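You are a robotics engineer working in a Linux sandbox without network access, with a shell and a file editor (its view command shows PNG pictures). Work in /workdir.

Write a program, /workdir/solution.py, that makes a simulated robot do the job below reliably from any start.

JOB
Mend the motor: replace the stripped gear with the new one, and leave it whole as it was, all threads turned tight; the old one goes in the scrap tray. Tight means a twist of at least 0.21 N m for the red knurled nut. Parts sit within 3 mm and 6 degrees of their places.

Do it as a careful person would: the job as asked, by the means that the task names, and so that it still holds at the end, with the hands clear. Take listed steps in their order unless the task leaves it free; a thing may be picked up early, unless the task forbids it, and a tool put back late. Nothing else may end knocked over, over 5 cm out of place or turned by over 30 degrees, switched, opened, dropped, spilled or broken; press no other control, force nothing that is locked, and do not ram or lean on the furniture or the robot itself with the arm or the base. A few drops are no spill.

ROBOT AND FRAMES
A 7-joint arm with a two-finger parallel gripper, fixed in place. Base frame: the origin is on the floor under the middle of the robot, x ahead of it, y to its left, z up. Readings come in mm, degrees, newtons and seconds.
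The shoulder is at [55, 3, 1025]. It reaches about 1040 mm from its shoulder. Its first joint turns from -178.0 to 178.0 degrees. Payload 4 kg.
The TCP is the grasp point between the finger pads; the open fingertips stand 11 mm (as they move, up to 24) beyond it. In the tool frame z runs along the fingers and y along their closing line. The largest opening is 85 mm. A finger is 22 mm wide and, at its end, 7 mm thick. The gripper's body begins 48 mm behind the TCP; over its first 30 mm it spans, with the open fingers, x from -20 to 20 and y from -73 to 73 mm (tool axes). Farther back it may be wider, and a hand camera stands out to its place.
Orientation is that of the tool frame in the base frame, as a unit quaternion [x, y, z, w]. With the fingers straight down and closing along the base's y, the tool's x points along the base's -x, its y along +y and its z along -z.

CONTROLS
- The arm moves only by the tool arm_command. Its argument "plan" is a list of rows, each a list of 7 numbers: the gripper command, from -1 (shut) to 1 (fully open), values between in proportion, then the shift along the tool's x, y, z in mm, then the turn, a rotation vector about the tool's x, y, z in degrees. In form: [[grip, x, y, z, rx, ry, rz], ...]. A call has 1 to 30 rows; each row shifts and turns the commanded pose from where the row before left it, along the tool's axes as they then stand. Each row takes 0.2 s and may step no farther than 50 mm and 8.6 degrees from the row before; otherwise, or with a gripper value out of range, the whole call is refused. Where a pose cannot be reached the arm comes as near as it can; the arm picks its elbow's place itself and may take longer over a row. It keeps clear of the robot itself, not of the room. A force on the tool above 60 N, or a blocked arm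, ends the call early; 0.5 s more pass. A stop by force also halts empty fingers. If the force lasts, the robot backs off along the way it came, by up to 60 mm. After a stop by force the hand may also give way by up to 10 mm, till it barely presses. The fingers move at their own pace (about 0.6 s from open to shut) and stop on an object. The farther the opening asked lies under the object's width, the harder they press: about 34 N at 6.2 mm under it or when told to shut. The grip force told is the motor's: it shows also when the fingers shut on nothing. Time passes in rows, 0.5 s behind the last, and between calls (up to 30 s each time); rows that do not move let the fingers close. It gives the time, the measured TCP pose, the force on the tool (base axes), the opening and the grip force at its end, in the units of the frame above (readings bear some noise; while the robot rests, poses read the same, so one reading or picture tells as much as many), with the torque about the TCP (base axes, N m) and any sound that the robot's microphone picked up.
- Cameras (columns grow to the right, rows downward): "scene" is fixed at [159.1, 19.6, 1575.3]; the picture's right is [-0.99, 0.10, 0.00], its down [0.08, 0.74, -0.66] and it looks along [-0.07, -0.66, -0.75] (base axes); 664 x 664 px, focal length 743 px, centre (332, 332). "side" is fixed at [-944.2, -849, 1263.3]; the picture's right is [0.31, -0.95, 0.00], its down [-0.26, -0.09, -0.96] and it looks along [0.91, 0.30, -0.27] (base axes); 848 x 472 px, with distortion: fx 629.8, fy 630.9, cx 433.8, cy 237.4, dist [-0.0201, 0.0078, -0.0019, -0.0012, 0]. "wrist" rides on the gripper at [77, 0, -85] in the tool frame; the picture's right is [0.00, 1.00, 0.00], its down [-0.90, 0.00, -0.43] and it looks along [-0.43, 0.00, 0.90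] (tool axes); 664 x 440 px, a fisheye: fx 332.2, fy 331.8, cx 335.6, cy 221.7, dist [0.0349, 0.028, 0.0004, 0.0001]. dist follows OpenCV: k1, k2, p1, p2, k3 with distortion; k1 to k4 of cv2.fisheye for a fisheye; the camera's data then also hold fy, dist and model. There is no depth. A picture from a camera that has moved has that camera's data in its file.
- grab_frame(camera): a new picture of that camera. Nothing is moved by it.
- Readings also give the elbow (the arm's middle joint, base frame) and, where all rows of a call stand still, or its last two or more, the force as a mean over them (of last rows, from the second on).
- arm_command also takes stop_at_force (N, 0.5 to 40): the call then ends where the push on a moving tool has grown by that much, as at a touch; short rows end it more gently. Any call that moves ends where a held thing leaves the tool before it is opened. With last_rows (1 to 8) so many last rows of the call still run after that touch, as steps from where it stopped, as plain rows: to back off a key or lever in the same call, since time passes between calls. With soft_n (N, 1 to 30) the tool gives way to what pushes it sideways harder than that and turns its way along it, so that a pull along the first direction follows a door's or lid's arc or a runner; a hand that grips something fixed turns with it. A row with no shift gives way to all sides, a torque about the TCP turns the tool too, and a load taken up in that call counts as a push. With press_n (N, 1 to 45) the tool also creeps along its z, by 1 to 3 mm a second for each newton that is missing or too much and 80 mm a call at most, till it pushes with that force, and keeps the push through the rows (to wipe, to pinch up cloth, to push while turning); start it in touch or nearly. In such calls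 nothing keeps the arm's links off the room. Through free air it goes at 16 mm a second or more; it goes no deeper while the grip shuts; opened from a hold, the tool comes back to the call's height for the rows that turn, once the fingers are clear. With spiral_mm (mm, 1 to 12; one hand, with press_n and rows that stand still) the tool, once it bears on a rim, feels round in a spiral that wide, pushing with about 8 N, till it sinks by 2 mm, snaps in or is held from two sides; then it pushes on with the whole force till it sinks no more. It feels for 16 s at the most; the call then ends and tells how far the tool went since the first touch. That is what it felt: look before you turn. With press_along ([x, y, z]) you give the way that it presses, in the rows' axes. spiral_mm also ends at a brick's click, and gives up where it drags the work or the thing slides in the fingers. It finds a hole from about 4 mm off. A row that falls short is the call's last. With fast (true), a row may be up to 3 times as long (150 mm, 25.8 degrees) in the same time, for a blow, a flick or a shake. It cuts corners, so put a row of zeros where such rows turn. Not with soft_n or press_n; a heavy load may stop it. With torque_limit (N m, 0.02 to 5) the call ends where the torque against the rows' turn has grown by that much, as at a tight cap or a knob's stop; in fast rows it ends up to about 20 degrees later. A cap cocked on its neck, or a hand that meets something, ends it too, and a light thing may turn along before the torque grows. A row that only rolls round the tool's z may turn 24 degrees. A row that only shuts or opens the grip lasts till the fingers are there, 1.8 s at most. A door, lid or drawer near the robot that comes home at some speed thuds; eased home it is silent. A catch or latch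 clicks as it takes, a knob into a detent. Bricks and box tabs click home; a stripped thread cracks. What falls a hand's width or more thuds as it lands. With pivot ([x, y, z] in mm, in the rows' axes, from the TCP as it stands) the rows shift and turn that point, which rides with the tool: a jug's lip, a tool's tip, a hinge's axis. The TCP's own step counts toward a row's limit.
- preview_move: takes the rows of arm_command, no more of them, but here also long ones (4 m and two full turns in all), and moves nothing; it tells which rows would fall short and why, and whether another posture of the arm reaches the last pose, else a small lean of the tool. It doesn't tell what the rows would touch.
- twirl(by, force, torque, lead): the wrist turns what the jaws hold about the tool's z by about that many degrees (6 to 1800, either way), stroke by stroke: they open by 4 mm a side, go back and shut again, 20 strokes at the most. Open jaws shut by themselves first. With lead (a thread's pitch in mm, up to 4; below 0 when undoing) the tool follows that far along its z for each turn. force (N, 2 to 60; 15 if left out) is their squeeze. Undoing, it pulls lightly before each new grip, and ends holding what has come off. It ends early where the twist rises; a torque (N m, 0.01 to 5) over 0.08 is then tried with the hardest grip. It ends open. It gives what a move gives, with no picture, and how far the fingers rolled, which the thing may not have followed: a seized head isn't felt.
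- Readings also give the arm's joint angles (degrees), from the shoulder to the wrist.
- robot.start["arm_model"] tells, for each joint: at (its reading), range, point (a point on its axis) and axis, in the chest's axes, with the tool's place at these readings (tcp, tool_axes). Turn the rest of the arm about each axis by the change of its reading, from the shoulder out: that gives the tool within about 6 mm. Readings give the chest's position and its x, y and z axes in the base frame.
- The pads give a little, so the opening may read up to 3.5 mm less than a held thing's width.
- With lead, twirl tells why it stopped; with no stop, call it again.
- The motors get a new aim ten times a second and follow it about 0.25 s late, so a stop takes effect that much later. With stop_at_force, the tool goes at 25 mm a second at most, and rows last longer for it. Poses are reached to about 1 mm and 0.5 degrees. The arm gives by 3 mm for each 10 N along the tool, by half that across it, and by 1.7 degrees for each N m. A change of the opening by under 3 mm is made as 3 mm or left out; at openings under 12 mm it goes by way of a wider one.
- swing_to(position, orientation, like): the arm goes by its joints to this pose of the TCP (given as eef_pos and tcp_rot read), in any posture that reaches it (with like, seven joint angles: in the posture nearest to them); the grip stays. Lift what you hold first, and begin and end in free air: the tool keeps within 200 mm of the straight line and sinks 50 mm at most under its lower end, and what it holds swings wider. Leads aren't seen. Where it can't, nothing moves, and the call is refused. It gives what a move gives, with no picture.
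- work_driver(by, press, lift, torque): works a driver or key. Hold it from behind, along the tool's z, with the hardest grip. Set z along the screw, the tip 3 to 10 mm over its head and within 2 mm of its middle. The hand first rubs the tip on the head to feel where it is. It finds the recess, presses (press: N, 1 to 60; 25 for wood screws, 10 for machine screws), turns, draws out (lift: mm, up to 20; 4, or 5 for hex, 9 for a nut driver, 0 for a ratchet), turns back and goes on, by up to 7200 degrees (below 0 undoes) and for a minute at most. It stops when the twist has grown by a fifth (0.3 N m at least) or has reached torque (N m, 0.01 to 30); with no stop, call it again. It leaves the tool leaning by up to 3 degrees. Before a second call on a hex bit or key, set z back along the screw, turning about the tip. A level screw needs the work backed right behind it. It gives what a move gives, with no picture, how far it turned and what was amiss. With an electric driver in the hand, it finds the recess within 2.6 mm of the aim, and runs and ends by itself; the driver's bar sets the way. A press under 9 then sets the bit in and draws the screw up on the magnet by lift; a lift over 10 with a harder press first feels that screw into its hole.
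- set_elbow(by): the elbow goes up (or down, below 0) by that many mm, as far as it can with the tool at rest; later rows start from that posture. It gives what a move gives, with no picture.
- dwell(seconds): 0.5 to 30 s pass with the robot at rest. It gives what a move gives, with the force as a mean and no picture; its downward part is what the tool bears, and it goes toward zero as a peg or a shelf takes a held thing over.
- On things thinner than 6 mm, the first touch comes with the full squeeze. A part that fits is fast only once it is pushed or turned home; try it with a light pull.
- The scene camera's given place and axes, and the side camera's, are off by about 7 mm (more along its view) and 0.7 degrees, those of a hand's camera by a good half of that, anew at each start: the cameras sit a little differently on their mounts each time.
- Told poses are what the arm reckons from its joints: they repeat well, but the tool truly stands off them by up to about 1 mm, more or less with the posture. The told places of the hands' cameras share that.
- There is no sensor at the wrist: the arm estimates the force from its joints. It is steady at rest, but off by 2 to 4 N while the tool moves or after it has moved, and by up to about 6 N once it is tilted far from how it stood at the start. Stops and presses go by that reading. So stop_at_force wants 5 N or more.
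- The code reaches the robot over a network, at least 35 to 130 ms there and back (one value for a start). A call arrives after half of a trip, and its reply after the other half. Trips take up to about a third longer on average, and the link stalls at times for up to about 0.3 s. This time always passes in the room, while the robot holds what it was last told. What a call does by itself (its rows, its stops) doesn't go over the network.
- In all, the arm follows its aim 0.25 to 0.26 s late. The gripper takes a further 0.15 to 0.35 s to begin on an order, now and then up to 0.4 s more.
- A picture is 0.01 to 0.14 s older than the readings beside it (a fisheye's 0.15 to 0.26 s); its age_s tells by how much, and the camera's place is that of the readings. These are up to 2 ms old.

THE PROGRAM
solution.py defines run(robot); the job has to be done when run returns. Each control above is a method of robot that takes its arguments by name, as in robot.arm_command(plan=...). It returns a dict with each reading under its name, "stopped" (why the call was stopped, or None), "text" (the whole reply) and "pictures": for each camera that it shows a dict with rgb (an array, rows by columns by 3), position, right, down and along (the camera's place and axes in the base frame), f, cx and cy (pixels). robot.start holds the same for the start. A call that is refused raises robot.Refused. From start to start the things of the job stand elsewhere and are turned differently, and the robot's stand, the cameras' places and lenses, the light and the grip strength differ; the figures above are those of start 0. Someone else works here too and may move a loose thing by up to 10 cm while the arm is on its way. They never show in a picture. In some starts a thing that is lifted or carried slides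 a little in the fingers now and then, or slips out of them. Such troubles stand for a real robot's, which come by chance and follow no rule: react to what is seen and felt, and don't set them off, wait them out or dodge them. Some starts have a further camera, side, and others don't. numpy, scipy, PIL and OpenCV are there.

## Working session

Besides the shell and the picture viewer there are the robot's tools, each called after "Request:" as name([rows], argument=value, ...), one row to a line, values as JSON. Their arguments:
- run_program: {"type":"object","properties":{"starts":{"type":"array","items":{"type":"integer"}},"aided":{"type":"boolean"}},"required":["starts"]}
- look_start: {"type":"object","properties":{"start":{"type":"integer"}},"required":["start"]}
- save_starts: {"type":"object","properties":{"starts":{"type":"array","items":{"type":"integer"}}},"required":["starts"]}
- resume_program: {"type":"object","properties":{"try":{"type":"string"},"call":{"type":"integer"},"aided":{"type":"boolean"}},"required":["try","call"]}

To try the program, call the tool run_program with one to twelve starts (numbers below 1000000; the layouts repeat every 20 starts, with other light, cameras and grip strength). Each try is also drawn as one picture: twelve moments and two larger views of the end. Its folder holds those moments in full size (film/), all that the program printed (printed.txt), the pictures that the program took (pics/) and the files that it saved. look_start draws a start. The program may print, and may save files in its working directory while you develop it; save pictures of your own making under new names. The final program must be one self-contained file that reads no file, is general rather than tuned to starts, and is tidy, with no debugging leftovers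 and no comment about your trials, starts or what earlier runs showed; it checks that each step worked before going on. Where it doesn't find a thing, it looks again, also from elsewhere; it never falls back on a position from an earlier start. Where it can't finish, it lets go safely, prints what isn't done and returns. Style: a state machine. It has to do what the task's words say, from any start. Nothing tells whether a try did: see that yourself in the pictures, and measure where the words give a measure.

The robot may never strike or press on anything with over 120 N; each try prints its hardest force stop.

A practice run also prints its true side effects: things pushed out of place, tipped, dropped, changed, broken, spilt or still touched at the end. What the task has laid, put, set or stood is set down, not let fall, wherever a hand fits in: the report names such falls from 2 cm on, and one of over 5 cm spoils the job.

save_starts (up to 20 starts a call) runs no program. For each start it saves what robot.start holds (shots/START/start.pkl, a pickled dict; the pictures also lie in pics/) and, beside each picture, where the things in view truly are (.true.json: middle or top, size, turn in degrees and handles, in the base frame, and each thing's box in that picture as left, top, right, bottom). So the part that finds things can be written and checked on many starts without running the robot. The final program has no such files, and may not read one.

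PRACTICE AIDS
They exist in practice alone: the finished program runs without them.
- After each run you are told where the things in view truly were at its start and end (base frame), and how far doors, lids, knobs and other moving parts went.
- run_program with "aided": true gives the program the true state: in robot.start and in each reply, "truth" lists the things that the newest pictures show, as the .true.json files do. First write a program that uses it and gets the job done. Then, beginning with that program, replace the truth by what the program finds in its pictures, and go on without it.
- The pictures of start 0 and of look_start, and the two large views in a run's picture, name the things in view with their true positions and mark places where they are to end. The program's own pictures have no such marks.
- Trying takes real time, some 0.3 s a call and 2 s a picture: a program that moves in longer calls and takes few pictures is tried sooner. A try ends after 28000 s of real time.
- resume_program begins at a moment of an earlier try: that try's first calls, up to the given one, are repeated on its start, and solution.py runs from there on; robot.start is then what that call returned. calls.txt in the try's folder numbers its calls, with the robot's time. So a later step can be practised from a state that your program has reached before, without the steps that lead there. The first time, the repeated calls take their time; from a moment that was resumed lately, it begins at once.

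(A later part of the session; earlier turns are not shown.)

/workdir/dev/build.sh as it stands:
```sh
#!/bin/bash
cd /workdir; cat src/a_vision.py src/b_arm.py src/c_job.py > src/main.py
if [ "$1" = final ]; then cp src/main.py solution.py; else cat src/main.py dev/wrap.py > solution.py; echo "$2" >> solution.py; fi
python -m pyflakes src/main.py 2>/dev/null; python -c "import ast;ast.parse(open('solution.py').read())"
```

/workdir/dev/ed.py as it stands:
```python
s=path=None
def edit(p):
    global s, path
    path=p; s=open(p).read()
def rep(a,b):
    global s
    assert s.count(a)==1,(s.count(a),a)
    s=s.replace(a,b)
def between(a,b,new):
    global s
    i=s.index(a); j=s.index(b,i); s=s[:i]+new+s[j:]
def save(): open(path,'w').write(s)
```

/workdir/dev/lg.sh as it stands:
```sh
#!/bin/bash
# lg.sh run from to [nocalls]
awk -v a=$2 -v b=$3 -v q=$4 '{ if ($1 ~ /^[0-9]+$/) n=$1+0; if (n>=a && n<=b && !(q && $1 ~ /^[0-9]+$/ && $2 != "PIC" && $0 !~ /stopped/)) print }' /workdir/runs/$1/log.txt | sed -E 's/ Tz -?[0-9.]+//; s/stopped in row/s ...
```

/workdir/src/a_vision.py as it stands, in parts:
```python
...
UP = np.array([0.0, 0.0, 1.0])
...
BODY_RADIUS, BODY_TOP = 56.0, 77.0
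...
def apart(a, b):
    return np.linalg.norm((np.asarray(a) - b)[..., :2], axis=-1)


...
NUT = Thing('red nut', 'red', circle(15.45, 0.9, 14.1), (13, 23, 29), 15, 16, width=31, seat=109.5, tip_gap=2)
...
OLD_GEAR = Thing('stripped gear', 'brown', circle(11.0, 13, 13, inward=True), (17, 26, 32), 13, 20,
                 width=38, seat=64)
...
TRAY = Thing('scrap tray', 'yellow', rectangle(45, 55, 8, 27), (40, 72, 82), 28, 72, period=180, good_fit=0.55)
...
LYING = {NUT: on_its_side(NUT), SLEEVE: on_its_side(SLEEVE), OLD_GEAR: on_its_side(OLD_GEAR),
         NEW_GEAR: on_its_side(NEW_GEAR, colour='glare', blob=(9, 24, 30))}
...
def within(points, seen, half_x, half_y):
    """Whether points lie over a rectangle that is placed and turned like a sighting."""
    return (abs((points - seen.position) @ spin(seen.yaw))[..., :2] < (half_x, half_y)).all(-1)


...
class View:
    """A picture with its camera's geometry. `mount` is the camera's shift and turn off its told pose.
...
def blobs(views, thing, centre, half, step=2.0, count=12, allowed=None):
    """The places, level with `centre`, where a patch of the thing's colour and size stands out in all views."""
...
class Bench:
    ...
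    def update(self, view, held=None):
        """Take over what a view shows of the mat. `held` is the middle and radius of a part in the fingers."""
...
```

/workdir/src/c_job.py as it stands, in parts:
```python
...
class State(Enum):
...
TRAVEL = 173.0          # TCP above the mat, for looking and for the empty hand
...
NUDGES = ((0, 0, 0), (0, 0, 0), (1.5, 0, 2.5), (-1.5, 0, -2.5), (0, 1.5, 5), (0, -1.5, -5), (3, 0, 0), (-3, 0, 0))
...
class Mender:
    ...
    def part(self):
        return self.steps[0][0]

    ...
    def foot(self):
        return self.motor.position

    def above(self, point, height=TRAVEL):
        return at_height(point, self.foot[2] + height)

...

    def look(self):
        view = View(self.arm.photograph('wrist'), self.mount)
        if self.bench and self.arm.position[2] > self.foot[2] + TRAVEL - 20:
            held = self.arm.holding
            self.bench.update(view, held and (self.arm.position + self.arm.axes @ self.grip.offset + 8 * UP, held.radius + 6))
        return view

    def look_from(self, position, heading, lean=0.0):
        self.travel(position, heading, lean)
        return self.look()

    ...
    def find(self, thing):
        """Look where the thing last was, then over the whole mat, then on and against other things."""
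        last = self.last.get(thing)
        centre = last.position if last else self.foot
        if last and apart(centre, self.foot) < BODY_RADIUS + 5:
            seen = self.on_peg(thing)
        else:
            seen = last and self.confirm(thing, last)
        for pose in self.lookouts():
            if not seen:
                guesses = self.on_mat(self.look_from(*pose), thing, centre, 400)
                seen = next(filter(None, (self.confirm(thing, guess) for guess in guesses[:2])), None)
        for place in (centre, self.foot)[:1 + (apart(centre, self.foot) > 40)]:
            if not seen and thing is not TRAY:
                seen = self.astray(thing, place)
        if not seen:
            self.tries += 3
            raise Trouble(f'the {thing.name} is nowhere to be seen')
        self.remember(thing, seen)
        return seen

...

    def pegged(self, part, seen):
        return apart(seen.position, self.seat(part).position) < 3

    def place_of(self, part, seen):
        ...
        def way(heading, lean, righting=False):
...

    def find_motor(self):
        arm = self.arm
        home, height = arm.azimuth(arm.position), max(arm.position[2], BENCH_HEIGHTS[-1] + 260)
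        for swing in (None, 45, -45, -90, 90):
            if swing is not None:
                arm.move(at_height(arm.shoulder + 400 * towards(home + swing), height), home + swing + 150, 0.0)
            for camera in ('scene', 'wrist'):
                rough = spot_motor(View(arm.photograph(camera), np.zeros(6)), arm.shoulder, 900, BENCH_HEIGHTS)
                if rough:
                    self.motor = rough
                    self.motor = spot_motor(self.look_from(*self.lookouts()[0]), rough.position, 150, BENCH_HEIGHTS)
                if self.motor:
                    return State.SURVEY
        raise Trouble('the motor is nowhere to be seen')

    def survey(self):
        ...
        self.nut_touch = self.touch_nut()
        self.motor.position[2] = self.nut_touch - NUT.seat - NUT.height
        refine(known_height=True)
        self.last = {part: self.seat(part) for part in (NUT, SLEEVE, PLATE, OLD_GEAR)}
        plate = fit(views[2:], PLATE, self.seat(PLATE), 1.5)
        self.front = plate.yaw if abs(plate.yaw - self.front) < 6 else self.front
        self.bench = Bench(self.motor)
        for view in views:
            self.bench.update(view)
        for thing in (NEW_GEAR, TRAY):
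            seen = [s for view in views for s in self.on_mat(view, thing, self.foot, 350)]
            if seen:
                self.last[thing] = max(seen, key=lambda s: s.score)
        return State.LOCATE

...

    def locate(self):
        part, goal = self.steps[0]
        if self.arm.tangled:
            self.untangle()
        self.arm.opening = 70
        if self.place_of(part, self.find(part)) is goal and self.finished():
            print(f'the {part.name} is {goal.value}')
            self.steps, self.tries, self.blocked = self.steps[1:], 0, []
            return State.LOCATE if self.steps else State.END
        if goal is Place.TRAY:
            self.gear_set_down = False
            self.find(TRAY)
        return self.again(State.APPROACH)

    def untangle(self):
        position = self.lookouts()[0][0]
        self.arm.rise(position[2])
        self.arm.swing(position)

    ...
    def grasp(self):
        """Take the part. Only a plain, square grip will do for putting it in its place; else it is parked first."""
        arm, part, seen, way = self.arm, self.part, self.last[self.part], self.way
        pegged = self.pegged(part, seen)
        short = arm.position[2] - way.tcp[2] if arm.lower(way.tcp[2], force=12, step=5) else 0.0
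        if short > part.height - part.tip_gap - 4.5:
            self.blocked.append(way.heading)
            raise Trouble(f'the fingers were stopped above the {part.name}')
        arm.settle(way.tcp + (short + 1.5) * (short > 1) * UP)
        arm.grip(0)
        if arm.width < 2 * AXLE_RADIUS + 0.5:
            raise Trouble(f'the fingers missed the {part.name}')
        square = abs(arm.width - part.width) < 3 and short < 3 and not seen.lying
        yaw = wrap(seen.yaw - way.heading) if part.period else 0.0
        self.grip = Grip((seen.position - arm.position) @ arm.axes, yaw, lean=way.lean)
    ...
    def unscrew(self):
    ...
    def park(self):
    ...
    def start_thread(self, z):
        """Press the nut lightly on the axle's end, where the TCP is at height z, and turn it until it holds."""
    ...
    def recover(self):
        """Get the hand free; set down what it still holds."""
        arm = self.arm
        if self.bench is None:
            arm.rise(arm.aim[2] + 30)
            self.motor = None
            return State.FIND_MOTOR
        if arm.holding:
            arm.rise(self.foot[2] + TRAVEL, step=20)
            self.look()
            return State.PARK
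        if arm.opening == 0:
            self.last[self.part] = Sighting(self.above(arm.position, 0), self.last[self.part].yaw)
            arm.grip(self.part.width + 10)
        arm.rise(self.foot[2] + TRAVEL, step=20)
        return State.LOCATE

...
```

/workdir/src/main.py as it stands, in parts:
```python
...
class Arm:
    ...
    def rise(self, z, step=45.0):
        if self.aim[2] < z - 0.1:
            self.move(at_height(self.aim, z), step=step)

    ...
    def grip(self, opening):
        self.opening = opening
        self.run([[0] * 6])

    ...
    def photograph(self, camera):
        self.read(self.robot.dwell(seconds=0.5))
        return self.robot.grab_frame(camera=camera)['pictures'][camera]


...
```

```bash
cd /workdir; grep DROP runs/015_start*/log.txt | sed 's/runs.015_//; s/.log.txt//' | tr -d "'[]()" | sed 's/\.0//g'; grep -c untangle runs/015_start*/log.txt; dev/lg.sh 015_start11 192 265 q | grep -v PIC | cut -c1-200 | head -40
```

```text
start11:DROP red nut row 1 tcp 0, -0, 156 landed 1, 0, 121, r 1, tilt, 0
start11:DROP brass sleeve row 0 tcp -129, 31, 157 landed -294, -84, 1, r 306, tilt, 90
start11:DROP stripped gear row 3 tcp 127, 99, 116 landed 45, 80, 5, r 92, tilt, 167
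start11:DROP stripped gear row 5 tcp 106, 95, 117 landed 145, 129, 17, r 194, tilt, 90
start11:DROP new gear row 3 tcp 57, -107, 140 landed 58, -113, 0, r 127, tilt, 0
start12:DROP red nut row 2 tcp -100, 81, 155 landed -87, 67, 0, r 110, tilt, 0
start12:DROP brass sleeve row 3 tcp -0, 0, 153 landed -0, 0, 95, r 1, tilt, 0
start12:DROP brass sleeve row 1 tcp -61, 130, 158 landed 30, 100, 1, r 105, tilt, 180
start12:DROP retaining plate row 0 tcp -51, 150, 58 landed -53, 153, 1, r 162, tilt, 0
start12:DROP stripped gear row 0 tcp -57, 56, 115 landed -40, 57, 14, r 70, tilt, 52
start13:DROP red nut row 0 tcp -23, 105, 157 landed 194, 174, -733, r 261, tilt, 90
start14:DROP new gear row 4 tcp 24, 145, 118 landed 24, 145, -0, r 147, tilt, 0
start14:DROP brass sleeve row 0 tcp -12, 32, 157 landed -41, 81, 0, r 91, tilt, 180
start14:DROP red nut row 1 tcp -100, 81, 101 landed -100, 81, -0, r 129, tilt, 0
start15:DROP red nut row 0 tcp -90, 90, 53 landed -89, 90, 0, r 127, tilt, 0
start15:DROP brass sleeve row 2 tcp 0, 0, 148 landed -1, -1, 95, r 2, tilt, 0
start15:DROP brass sleeve row 0 tcp -30, 131, 54 landed -16, 159, 1, r 159, tilt, 180
start15:DROP retaining plate row 2 tcp -170, 39, 59 landed -170, 39, 1, r 174, tilt, 0
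start15:DROP new gear row 0 tcp -23, -63, 159 landed 36, -71, 6, r 80, tilt, 16
start16:DROP new gear row 0 tcp -21, 22, 156 landed -126, 141, -0, r 190, tilt, 180
start16:DROP brass sleeve row 5 tcp -130, 31, 158 landed -127, 32, 0, r 132, tilt, 0
start16:DROP red nut row 0 tcp -0, 1, 157 landed -112, 112, -0, r 159, tilt, 0
start17:DROP brass sleeve row 1 tcp -129, 31, 157 landed -229, 46, 2, r 234, tilt, 90
start17:DROP retaining plate row 8 tcp 0, 0, 161 landed -0, -0, 85, r 0, tilt, 0
start17:DROP retaining plate row 3 tcp -40, 170, 161 landed -24, 162, 0, r 163, tilt, 0
start17:DROP stripped gear row 1 tcp -22, 22, 108 landed -22, 23, 64, r 32, tilt, 0
start17:DROP new gear row 4 tcp -155, 34, 157 landed -137, 9, -0, r 138, tilt, 0
start18:DROP red nut row 0 tcp -90, 91, 155 landed -18, 203, -742, r 204, tilt, 180
runs/015_start11/log.txt:1
runs/015_start12/log.txt:2
runs/015_start13/log.txt:1
runs/015_start14/log.txt:0
runs/015_start15/log.txt:1
runs/015_start16/log.txt:0
runs/015_start17/log.txt:1
runs/015_start18/log.txt:1
STATE scrap ('stripped gear', 'TRAY') tries 3 cpu 10
 > plan (scrap tray, S([413.9, -508.0, 741.4] y-47.0 s0.94)) -> Way([413.9, -508.0, 765.6] h133 l0 c33) TRUE ([414.0, -508.0, 742.0], -137.0, 0)
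DROP stripped gear row 5 tcp [106.0, 95.0, 117.0] landed ([145.0, 129.0, 17.0], 'r 194', 'tilt', 90)
PRINT SCRAP: the stripped gear slipped out of the fingers
STATE recover ('stripped gear', 'TRAY') tries 4 cpu 10
STATE locate ('stripped gear', 'TRAY') tries 4 cpu 10
 > plan (stripped gear, S([390.4, -513.9, 741.4] y0.0 s0.00)) -> Way([390.4, -513.9, 765.6] h135 l0 c-3) TRUE ([429.0, -480.0, 758.5], -105.0, 90)
 > confirm (stripped gear, S([390.4, -513.9, 741.4] y0.0 s0.00)) -> None TRUE ([429.0, -480.0, 758.5], -105.0, 90)
 > plan (stripped gear, S([541.2, -507.3, 741.4] y-43.2 s0.75 LYING)) -> Way([535.5, -502.0, 776.9] h137 l-25 c-3 RIGHT) TRUE ([429.0, -480.0, 758.5], -105.0, 90)
 > confirm (stripped gear, S([541.2, -507.3, 741.4] y-43.2 s0.75 LYING)) -> None TRUE ([429.0, -480.0, 758.5], -105.0, 90)
 > plan (stripped gear, S([340.5, -723.6, 741.4] y0.0 s0.72)) -> Way([338.5, -716.5, 768.0] h285 l19 c4) TRUE ([429.0, -480.0, 758.5], -105.0, 90)
 > confirm (stripped gear, S([340.5, -723.6, 741.4] y0.0 s0.72)) -> None TRUE ([429.0, -480.0, 758.5], -105.0, 90)
 > plan (stripped gear, S([203.4, -841.9, 741.4] y49.2 s0.78 LYING)) -> Way([206.5, -829.9, 768.0] h255 l33 c-13) TRUE ([429.0, -480.0, 758.5], -105.0, 90)
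 > confirm (stripped gear, S([203.4, -841.9, 741.4] y49.2 s0.78 LYING)) -> None TRUE ([429.0, -480.0, 758.5], -105.0, 90)
 > plan (stripped gear, S([429.7, -478.2, 741.4] y-15.7 s0.85 LYING)) -> Way([422.3, -476.1, 776.9] h164 l-25 c-4 RIGHT) TRUE ([429.0, -480.0, 758.5], -105.0, 90)
 > confirm (stripped gear, S([429.7, -478.2, 741.4] y-15.7 s0.85 LYING)) -> None TRUE ([429.0, -480.0, 758.5], -105.0, 90)
 > plan (stripped gear, S([341.4, -722.5, 741.4] y-0.0 s1.00)) -> Way([343.3, -715.0, 768.0] h435 l-20 c4) TRUE ([429.0, -480.0, 758.5], -105.0, 90)
 > confirm (stripped gear, S([341.4, -722.5, 741.4] y-0.0 s1.00)) -> None TRUE ([429.0, -480.0, 758.5], -105.0, 90)
 > plan (stripped gear, S([431.8, -481.1, 741.4] y-9.5 s0.88 LYING)) -> Way([436.4, -481.9, 778.0] h-10 l-15 c3 RIGHT) TRUE ([429.0, -480.0, 758.5], -105.0, 90)
 > confirm (stripped gear, S([431.8, -481.1, 741.4] y-9.5 s0.88 LYING)) -> None TRUE ([429.0, -480.0, 758.5], -105.0, 90)
 > astray (stripped gear, [390.4, -513.9, 741.4]) -> S([429.4, -478.9, 744.4] y-15.3 s0.75 LYING ASKEW) TRUE ([429.0, -480.0, 758.5], -105.0, 90)
 > place_of (stripped gear, S([429.4, -478.9, 744.4] y-15.3 s0.75 LYING ASKEW)) -> Place.ASTRAY TRUE ([429.0, -480.0, 758.5], -105.0, 90)
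 > plan (scrap tray, S([413.9, -508.0, 741.4] y-47.0 s0.94)) -> Way([413.9, -508.0, 765.6] h133 l0 c-19) TRUE ([414.0, -507.0, 742.0], -138.0, 0)
 > confirm (scrap tray, S([413.9, -508.0, 741.4] y-47.0 s0.94)) -> S([413.8, -507.7, 741.4] y-47.4 s0.98) TRUE ([414.0, -507.0, 742.0], -138.0, 0)
STATE approach ('stripped gear', 'TRAY') tries 5 cpu 14
 > plan (stripped gear, S([429.4, -478.9, 744.4] y-15.3 s0.75 LYING ASKEW)) -> Way([422.0, -476.8, 779.9] h165 l-25 c-4 RIGHT) TRUE ([429.0, -480.0, 758.5], -105.0, 90)
STATE grasp ('stripped gear', 'TRAY') tries 5 cpu 15
   262 arm 27 G 452.7 [422.1, -476.2, 792.5] F [0.3, 0.3, 5.4] w 52.0 j 12 -54 34 -88 stop 27: FORCE  
PRINT GRASP: the fingers were stopped above the stripped gear
STATE recover ('stripped gear', 'TRAY') tries 6 cpu 15
STATE locate ('stripped gear', 'TRAY') tries 6 cpu 15
 > plan (stripped gear, S([429.4, -478.9, 744.4] y-15.3 s0.75 LYING ASKEW)) -> Way([422.0, -476.8, 779.9] h165 l-25 c-4 RIGHT) TRUE ([429.0, -480.0, 759.5], -105.0, 90)
```

```bash
cd /workdir; for f in runs/*/log.txt; do awk -v f=$f '/^STATE/{st=$2} /left the tool|left th/ && !/injected/ && $1 ~ /^[0-9]+$/ {print f, st, $0; print "      prev", prev} $1 ~ /^[0-9]+$/ && $2=="arm"{prev=$0}' $f; done | sed -E 's/runs.//; s/.log.txt//; s/ F \[[^]]*\] Tz -?[0-9.]+//; s/: the held thing.*(HELD|$)/ HELD/; s/ j( -?[0-9]+)+//' | cut -c1-150; ls -d runs/* | wc -l
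```

```text
006_start0  163 lift 251.8 [51.7, -631.2, 915.4] e [-0.0, -0.6, 0.4] w 0.0 27.5 stopped in row 4 HELD
      prev 
006_start8  138 settle 230.9 [673.7, -379.6, 764.3] e [-1.3, -1.6, -1.2] w 55.9 0.2 stopped in row 1 HELD
      prev 
006_start8  139 jaws0 232.9 [674.7, -378.9, 768.6] e [1.0, 0.7, 4.3] w 22.0 32.6 stopped in row 1 HELD
      prev 
009_start12 park    112 arm 4  190.7 [244.0, -265.7, 914.7] w 0.0 stopped in row 4 HELD
      prev    111 arm 2  189.1 [285.1, -396.5, 914.6] w 20.7  HELD [-0.3, -0.5, 25.6] y-135 t0
009_start12 grasp    244 arm 2  379.8 [114.0, -356.1, 798.7] w 0.0 stopped in row 2 HELD
      prev    241 arm 1  377.3 [114.6, -356.3, 770.6] w 26.7  
010_start3 grasp    135 arm 6  226.0 [284.5, -538.3, 876.7] w 11.5 stopped in row 6 HELD
      prev    134 arm 1  224.1 [285.3, -538.2, 848.2] w 26.9  
011_start14 grasp    129 arm 6  239.3 [427.8, -538.8, 873.2] w 11.5 stopped in row 6 HELD
      prev    128 arm 1  237.2 [427.6, -538.3, 848.7] w 26.9  
011_start14 park    141 arm 4  255.6 [266.6, -578.6, 915.4] w 0.0 stopped in row 4 HELD
      prev    140 arm 2  254.0 [427.4, -538.6, 915.3] w 26.9  HELD [0.5, -0.5, 30.3] y-135 t0
011_start14 grasp    349 arm 2  541.7 [340.1, -446.8, 795.2] w 0.0 stopped in row 2 HELD
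      prev    346 arm 1  539.3 [339.5, -446.8, 767.2] w 30.7  
011_start28 grasp    137 arm 2  244.8 [632.1, -229.0, 914.5] w 0.0 stopped in row 2 HELD
      prev    136 arm 6  243.7 [632.2, -228.7, 878.1] w 26.9  HELD [0.4, 0.8, 29.1] y-90 t0
011_start28 grasp    265 arm 2  409.4 [491.5, -330.3, 798.3] w 0.0 stopped in row 2 HELD
      prev    262 arm 1  407.0 [491.6, -330.2, 770.9] w 26.9  
011_start28 grasp    303 arm 6  449.3 [492.3, -331.9, 902.0] w 0.0 stopped in row 6 HELD
      prev    302 arm 2  447.8 [492.0, -331.9, 798.7] w 26.9  HELD [-0.9, 0.8, 28.7] y-90 t0
011_start28 grasp    380 arm 6  544.8 [511.3, -240.8, 818.8] w 0.0 stopped in row 2 HELD
      prev    379 arm 2  543.9 [511.5, -241.2, 794.6] w 30.7  HELD [-0.5, 1.3, 31.1] y155 t1
011_start28 install    397 arm 30  563.6 [526.8, -240.8, 914.5] w 13.1 stopped in row 5 HELD
      prev    396 arm 6  562.2 [511.8, -241.3, 914.9] w 30.7  HELD [-0.1, 1.4, 24.4] y157 t1
012_start0 install    196 arm 5  325.1 [179.8, -362.9, 859.0] w 28.5 stopped in row 5 HELD
      prev    193 arm 1  322.3 [179.9, -363.3, 765.3] w 39.6  
012_start3 install    240 arm 7  356.6 [295.3, -397.3, 843.5] w 0.0 stopped in row 5 HELD
      prev    237 arm 1  354.1 [295.2, -397.5, 767.8] w 20.8  
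013_start2 install    236 arm 7  351.6 [213.2, -367.3, 852.2] w 0.0 stopped in row 5 HELD
      prev    233 arm 1  348.9 [213.1, -368.0, 771.0] w 26.4  
015_start12 grasp    146 arm 9  229.0 [284.7, -396.1, 877.4] w 11.7 stopped in row 7 HELD
      prev    145 arm 1  227.1 [285.8, -396.3, 848.5] w 26.7  
63
```

```bash
cd /workdir; PYTHONPATH=dev python - <<'E'
from ed import *
edit('src/c_job.py')
rep("""            held = self.arm.holding
            self.bench.update(view, held and (self.arm.position + self.arm.axes @ self.grip.offset + 8 * UP, held.radius + 6))
        return view
""", """            self.bench.update(view)
        return view
""")
rep("""        if self.bench and self.arm.position[2] > self.foot[2] + TRAVEL - 20:""", """        if self.bench and not self.arm.holding and self.arm.position[2] > self.foot[2] + TRAVEL - 20:""")
rep("""            arm.rise(self.foot[2] + TRAVEL, step=20)
            self.look()
            return State.PARK
""", """            arm.rise(self.foot[2] + TRAVEL, step=20)
            return State.PARK
""")
rep("""        if short > part.height - part.tip_gap - 4.5:
""", """        height = part.width if seen.lying and not way.righting else part.height
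        if short > height - part.tip_gap - 4.5:
""")
save()
E
awk 'length > 120 {print FILENAME": "FNR": "length}' src/[abc]_*.py; grep -n "held" src/a_vision.py
```

```text
src/c_job.py: 212: 121
413:    def update(self, view, held=None):
414:        """Take over what a view shows of the mat. `held` is the middle and radius of a part in the fingers."""
420:        for centre, radius in blockers + ([held] if held else []):
```

```bash
cd /workdir; PYTHONPATH=dev python - <<'E'
from ed import *
edit('src/c_job.py')
between("    def look(self):", "    def look_from", '''    def look(self):
        """A wrist picture. One from high enough also brings the map of the mat up to date."""
        arm, view = self.arm, View(self.arm.photograph('wrist'), self.mount)
        if self.bench and arm.position[2] > self.foot[2] + TRAVEL - 20:
            held = arm.holding and (arm.position + arm.axes @ self.grip.offset + 8 * UP, arm.holding.radius + 6)
            self.bench.update(view, held)
        return view

''')
rep("""            arm.rise(self.foot[2] + TRAVEL, step=20)
            return State.PARK
""", """            arm.rise(self.foot[2] + TRAVEL, step=20)
            self.look()
            return State.PARK
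""")
save()
E
sed -n '175,232p;395,560p' src/c_job.py
```

```text
        for _ in range(4):
            way = self.plan(thing, guess)
            self.view = self.look_from(self.above(way.tcp), way.heading, way.lean)
            seen = self.on_mat(self.view, thing, guess.position, 140)
            if not seen:
                return None
            guess, shift = seen[0], apart(seen[0].position, guess.position)
            if shift < 10:
                return guess
        return None

    def on_peg(self, part):
        """The part on its axle or pin, at whatever height, or None."""
        seat, shape = self.seat(part), ON_MOTOR.get(part, part)
        view = self.look_from(self.above(self.foot + 30 * towards(self.front)), self.front)
        tries = [seek([view], shape, replace(seat, position=seat.position + z * UP), 1.5, any_turn=True)
                 for z in np.arange(0, peg_top(part) - part.seat + 2, 3.0)]
        seen = fit([view], shape, max(tries, key=lambda s: s.score), 1.5)
        ray, miss = (seen.position - view.eye), (seat.position - seen.position)[:2]
        on_line = seen.position + ray * (miss @ ray[:2]) / (ray[:2] @ ray[:2])
        if not matches(view, shape, seen) or apart(on_line, seat.position) > 2.5:
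            return None
        return replace(seen, position=at_height(seat.position, max(on_line[2], seat.position[2])))

    def astray(self, part, centre):
        """A part that rests on or against something, from two views that fix its height."""
        turn = -math.copysign(70, wrap(self.front - self.arm.azimuth(self.foot)))
        views = [self.look_from(self.above(centre, TRAVEL + 25), self.front + k * turn) for k in (0, 1)]
        taken = [self.foot + PIN_CIRCLE * towards(self.front + a) for a in (120, 240)] * (part is NEW_GEAR)
        taken += [seen.position for thing, seen in self.others(part).items()
                  if thing is not TRAY and apart(seen.position, self.foot) > BODY_RADIUS]
        found = [seen for z in range(0, int(AXLE_TOP) + 8, 8)
                 for seen in spot(views, part, self.above(centre, z), 120, self.bench.near_mat, free_height=True)]
        if not found and part in LYING:
            found = [replace(blob, position=blob.position - part.height / 2 * UP) for z in range(10, 32, 3)
                     for blob in blobs(views, LYING[part], self.above(centre, z), 120, allowed=self.bench.was_free)
                     if blob.score > 0.14 and apart(blob.position, self.foot) > BODY_RADIUS + 5]
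            if TRAY in self.last and part is not OLD_GEAR:
                found = [seen for seen in found if not within(seen.position, self.last[TRAY], 50, 60)]
        found = [replace(seen, askew=True) for seen in found if all(apart(seen.position, place) > 12 for place in taken)]
        return max(found, key=lambda seen: seen.score, default=None)

    def find(self, thing):
        """Look where the thing last was, then over the whole mat, then on and against other things."""
        last = self.last.get(thing)
        centre = last.position if last else self.foot
        if last and apart(centre, self.foot) < BODY_RADIUS + 5:
            seen = self.on_peg(thing)
        else:
            seen = last and self.confirm(thing, last)
        for pose in self.lookouts():
            if not seen:
                guesses = self.on_mat(self.look_from(*pose), thing, centre, 400)
                seen = next(filter(None, (self.confirm(thing, guess) for guess in guesses[:2])), None)
        for place in (centre, self.foot)[:1 + (apart(centre, self.foot) > 40)]:
            if not seen and thing is not TRAY:
                seen = self.astray(thing, place)
        if not seen:
        if self.place_of(part, self.find(part)) is goal and self.finished():
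            print(f'the {part.name} is {goal.value}')
            self.steps, self.tries, self.blocked = self.steps[1:], 0, []
            return State.LOCATE if self.steps else State.END
        if goal is Place.TRAY:
            self.gear_set_down = False
            self.find(TRAY)
        return self.again(State.APPROACH)

    def untangle(self):
        position = self.lookouts()[0][0]
        self.arm.rise(position[2])
        self.arm.swing(position)

    def finished(self):
        """A nut in its place has yet to be tight; a gear that fell into the tray is laid anew if there is room."""
        if self.goal is Place.TRAY:
            return self.gear_set_down or self.tries > 5 or self.plan(OLD_GEAR, self.last[OLD_GEAR]).clearance < 0
        return self.nut_tight or self.steps[0] != (NUT, Place.MOTOR)

    def approach(self):
        """Go above the part. At one on the mat, take a last look from close by."""
        arm, part, seen = self.arm, self.part, self.last[self.part]
        pegged, seat = self.pegged(part, seen), self.seat(part).position
        if pegged and seen.position[2] < seat[2] + 3.5:
            seen.position = seat
        way = self.way = self.plan_on_peg(part, seen) if pegged else self.plan(part, seen)
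        arm.opening = part.width + (11 if pegged else 14)
        self.travel(self.above(way.tcp), way.heading, way.lean)
        if seen.askew or seen.position[2] > self.foot[2] + TRAY_FLOOR + 1:
            return State.GRASP
        arm.move(way.tcp + CLOSE_LOOK * UP)
        closer = [s for s in spot([self.look()], part, seen.position, 60) if apart(s.position, seen.position) < 12]
        if not closer:
            self.remember(part, self.astray(part, seen.position) or replace(self.find(part), askew=True))
            return self.again(State.APPROACH)
        self.remember(part, closer[0])
        period = 180 if way.righting else part.period
        turn = wrap(closer[0].yaw - seen.yaw, period) if period else 0.0
        if closer[0].lying != seen.lying or abs(turn) > 15:
            return self.again(State.APPROACH)
        way.tcp, way.heading = way.tcp + closer[0].position - seen.position, way.heading + turn
        arm.move(way.tcp + 25 * UP, way.heading)
        return State.GRASP

    def grasp(self):
        """Take the part. Only a plain, square grip will do for putting it in its place; else it is parked first."""
        arm, part, seen, way = self.arm, self.part, self.last[self.part], self.way
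        pegged = self.pegged(part, seen)
        short = arm.position[2] - way.tcp[2] if arm.lower(way.tcp[2], force=12, step=5) else 0.0
        height = part.width if seen.lying and not way.righting else part.height
        if short > height - part.tip_gap - 4.5:
            self.blocked.append(way.heading)
            raise Trouble(f'the fingers were stopped above the {part.name}')
        arm.settle(way.tcp + (short + 1.5) * (short > 1) * UP)
        arm.grip(0)
        if arm.width < 2 * AXLE_RADIUS + 0.5:
            raise Trouble(f'the fingers missed the {part.name}')
        square = abs(arm.width - part.width) < 3 and short < 3 and not seen.lying
        yaw = wrap(seen.yaw - way.heading) if part.period else 0.0
        self.grip = Grip((seen.position - arm.position) @ arm.axes, yaw, lean=way.lean)
        if way.righting:
            self.grip.lean -= math.copysign(TIP_UP, way.lean)
            self.grip.offset += part.width / 2 * UP @ arm.axes - 12 * UP @ attitude(0, self.grip.lean)
        if pegged and part is NUT:
            return State.SCREW if self.goal is Place.MOTOR else State.UNSCREW
        arm.hold(part)
        if pegged:
            self.lift(peg_top(part), step=6)
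            if part in GEARS:
                arm.move(self.porch())
        if self.goal is Place.TRAY and square:
            return State.SCRAP
        if self.goal is Place.MOTOR and square and not (pegged or seen.askew or way.lean):
            self.grip = self.see_in_hand(self.grip)
            if self.grip.clear or self.tries > 2:
                return State.INSTALL
        return State.PARK

    def unscrew(self):
        arm, self.nut_tight = self.arm, False
        for _ in range(18):
            arm.grip(0)
            arm.roll(STROKE, rise=THREAD_PITCH * STROKE / 360)
            self.turn_to_go += STROKE
            if arm.tug():
                arm.hold(NUT)
                self.lift(AXLE_TOP, step=10)
                return State.PARK
            arm.grip(NUT.width + 11)
            arm.roll(-STROKE)
        raise Trouble('the nut does not come off')

    def set_down(self, place, heading, lean):
        """Carry the held part to a place and lower it until it stands; let go and draw back."""
        arm, part = self.arm, self.arm.holding
        tcp = place - attitude(heading, lean) @ self.grip.offset
        self.carry(tcp, heading, lean)
        arm.move(tcp + 28 * UP)
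        if not arm.lower(tcp[2] - 15, force=6):
            raise Trouble(f'nothing was felt under the {part.name}')
        if arm.position[2] > tcp[2] + 15:
            raise Trouble(f'something is in the way of the {part.name}')
        self.last[part] = Sighting(place, arm.heading + self.grip.yaw)
        arm.release(max(arm.width, part.width) + 10)
        arm.rise(arm.aim[2] + 25, step=13)

    def park(self):
        arm, part = self.arm, self.arm.holding
        heading, lean = self.front - self.grip.yaw, self.grip.lean
        if lean > max(LEANS):
            outward = arm.azimuth(self.foot)
            heading = outward + math.copysign(80, arm.heading - outward)
        elif lean > 0 or part is NUT and not lean:
            heading = arm.heading
        self.set_down(self.parking_spot(part, heading, lean), heading, lean)
        return State.LOCATE

    def scrap(self):
        tray = self.last[TRAY]
        way = self.plan(TRAY, tray)
        self.set_down(tray.position + TRAY_FLOOR * UP, way.heading, way.lean)
        self.gear_set_down = True
        return State.LOCATE

    def install(self):
        """Put the held part on its axle or pin; one that has slid in the fingers is set down and taken anew."""
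        arm, part, seat = self.arm, self.part, self.seat(self.part).position
        heading = arm.heading if part is NUT else self.front - self.grip.yaw
        self.carry(self.porch() if part in GEARS else seat, heading)
        before, now = self.grip, self.see_in_hand(self.grip)
        slid = before.clear and (not now.clear or np.linalg.norm(now.offset - before.offset) > 1.2
                                 or abs(now.depth - before.depth) > 3)
        if slid and self.tries < 6:
            print(f'the {part.name} has slid in the fingers')
            return State.PARK
        heading = heading if part is NUT else self.front - now.yaw
        tcp, peg = seat - attitude(heading) @ now.offset, peg_top(part) - part.seat
        arm.move(at_height(tcp, arm.aim[2]), heading)
        if arm.lower(tcp[2] + peg + 4, step=5):
            return State.PARK
        arm.settle(tcp + (peg + 4) * UP)
        if part is NUT:
            return self.start_thread(tcp[2] + peg)
        for along, across, turn in NUDGES:
            threaded = arm.position[2] < tcp[2] + peg - 5
            if threaded:
                arm.move(arm.aim, heading + turn)
            else:
                arm.move(at_height(tcp + spin(heading) @ [along, across, 0], arm.aim[2]), heading)
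            arm.lower(tcp[2] - 3, force=12 if threaded else 8)
            short = arm.position[2] - tcp[2]
            if short < 1.8:
                break
            arm.rise(arm.aim[2] + 3)
        if short > (4 if part is PLATE else 10):
            self.lift(peg_top(part), step=6)
            return State.PARK
        self.last[part] = self.seat(part)
        arm.release(part.width + 10)
        arm.rise(arm.aim[2] + 20, step=10)
        return State.LOCATE

    def start_thread(self, z):
        """Press the nut lightly on the axle's end, where the TCP is at height z, and turn it until it holds."""
        arm = self.arm
```

```bash
cd /workdir; PYTHONPATH=dev python - <<'E'
from ed import *
edit('src/c_job.py')
between("        if not found and part in LYING:", "    def find(self, thing):", '''        found = [seen for seen in found or self.patches(views, part, centre)
                 if all(apart(seen.position, place) > 12 for place in taken)]
        return replace(max(found, key=lambda seen: seen.score), askew=True) if found else None

    def patches(self, views, part, centre):
        """Where a round part that leans too steeply for its outline to fit shows by its colour alone."""
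        if part not in LYING:
            return []
        found = [replace(blob, position=blob.position - part.height / 2 * UP) for z in range(10, 32, 3)
                 for blob in blobs(views, LYING[part], self.above(centre, z), 120, allowed=self.bench.was_free)
                 if blob.score > 0.14 and apart(blob.position, self.foot) > BODY_RADIUS + 5]
        if TRAY in self.last and part is not OLD_GEAR:      # the tray's corners shine like the bright parts
            return [seen for seen in found if not within(seen.position, self.last[TRAY], 50, 60)]
        return found

''')
rep("""        if part is NUT:
            return self.start_thread(tcp[2] + peg)
        for along, across, turn in NUDGES:
""", """        return self.start_thread(tcp[2] + peg) if part is NUT else self.slide_home(tcp, heading, peg)

    def slide_home(self, tcp, heading, peg):
        \"\"\"Lower the held part the length of its peg, to where the TCP is at `tcp`; nudge it where it catches.\"\"\"
        arm, part = self.arm, self.part
        for along, across, turn in NUDGES:
""")
rep("""    def untangle(self):
""", """    def untangle(self):
        \"\"\"Bring the arm back to an easy posture, high over the free side of the bench.\"\"\"
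""")
rep("""    def locate(self):
""", """    def locate(self):
        \"\"\"Find the present step's part, and go on to the next step if it is where it should be.\"\"\"
""")
rep("""    def find_motor(self):
""", """    def find_motor(self):
        \"\"\"Look for the motor from where the arm stands, then with the arm swung aside.\"\"\"
""")
rep("""    def unscrew(self):
""", """    def unscrew(self):
        \"\"\"Turn the nut stroke by stroke, until a light pull takes it off.\"\"\"
""")
rep("""    def park(self):
""", """    def park(self):
        \"\"\"Set the held part down on the mat; a hand that leans far does so sideways, where the wrist is free.\"\"\"
""")
rep("""    def pegged(self, part, seen):
""", """    def pegged(self, part, seen):
        \"\"\"Whether a part is threaded on its axle or pin, at whatever height.\"\"\"
""")
rep("""            self.tries += 3
""", """            self.tries += 3     # a whole search counts as several tries
""")
rep("elif lean > 0 or part is NUT and not lean:", "elif lean > 0 or (part is NUT and not lean):")
save()
E
dev/build.sh dev "DROP = 0"; awk 'length > 120 {print FILENAME": "FNR": "length}' src/[abc]_*.py; cp -r src versions/src_v3
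```

```text
(no output)
```

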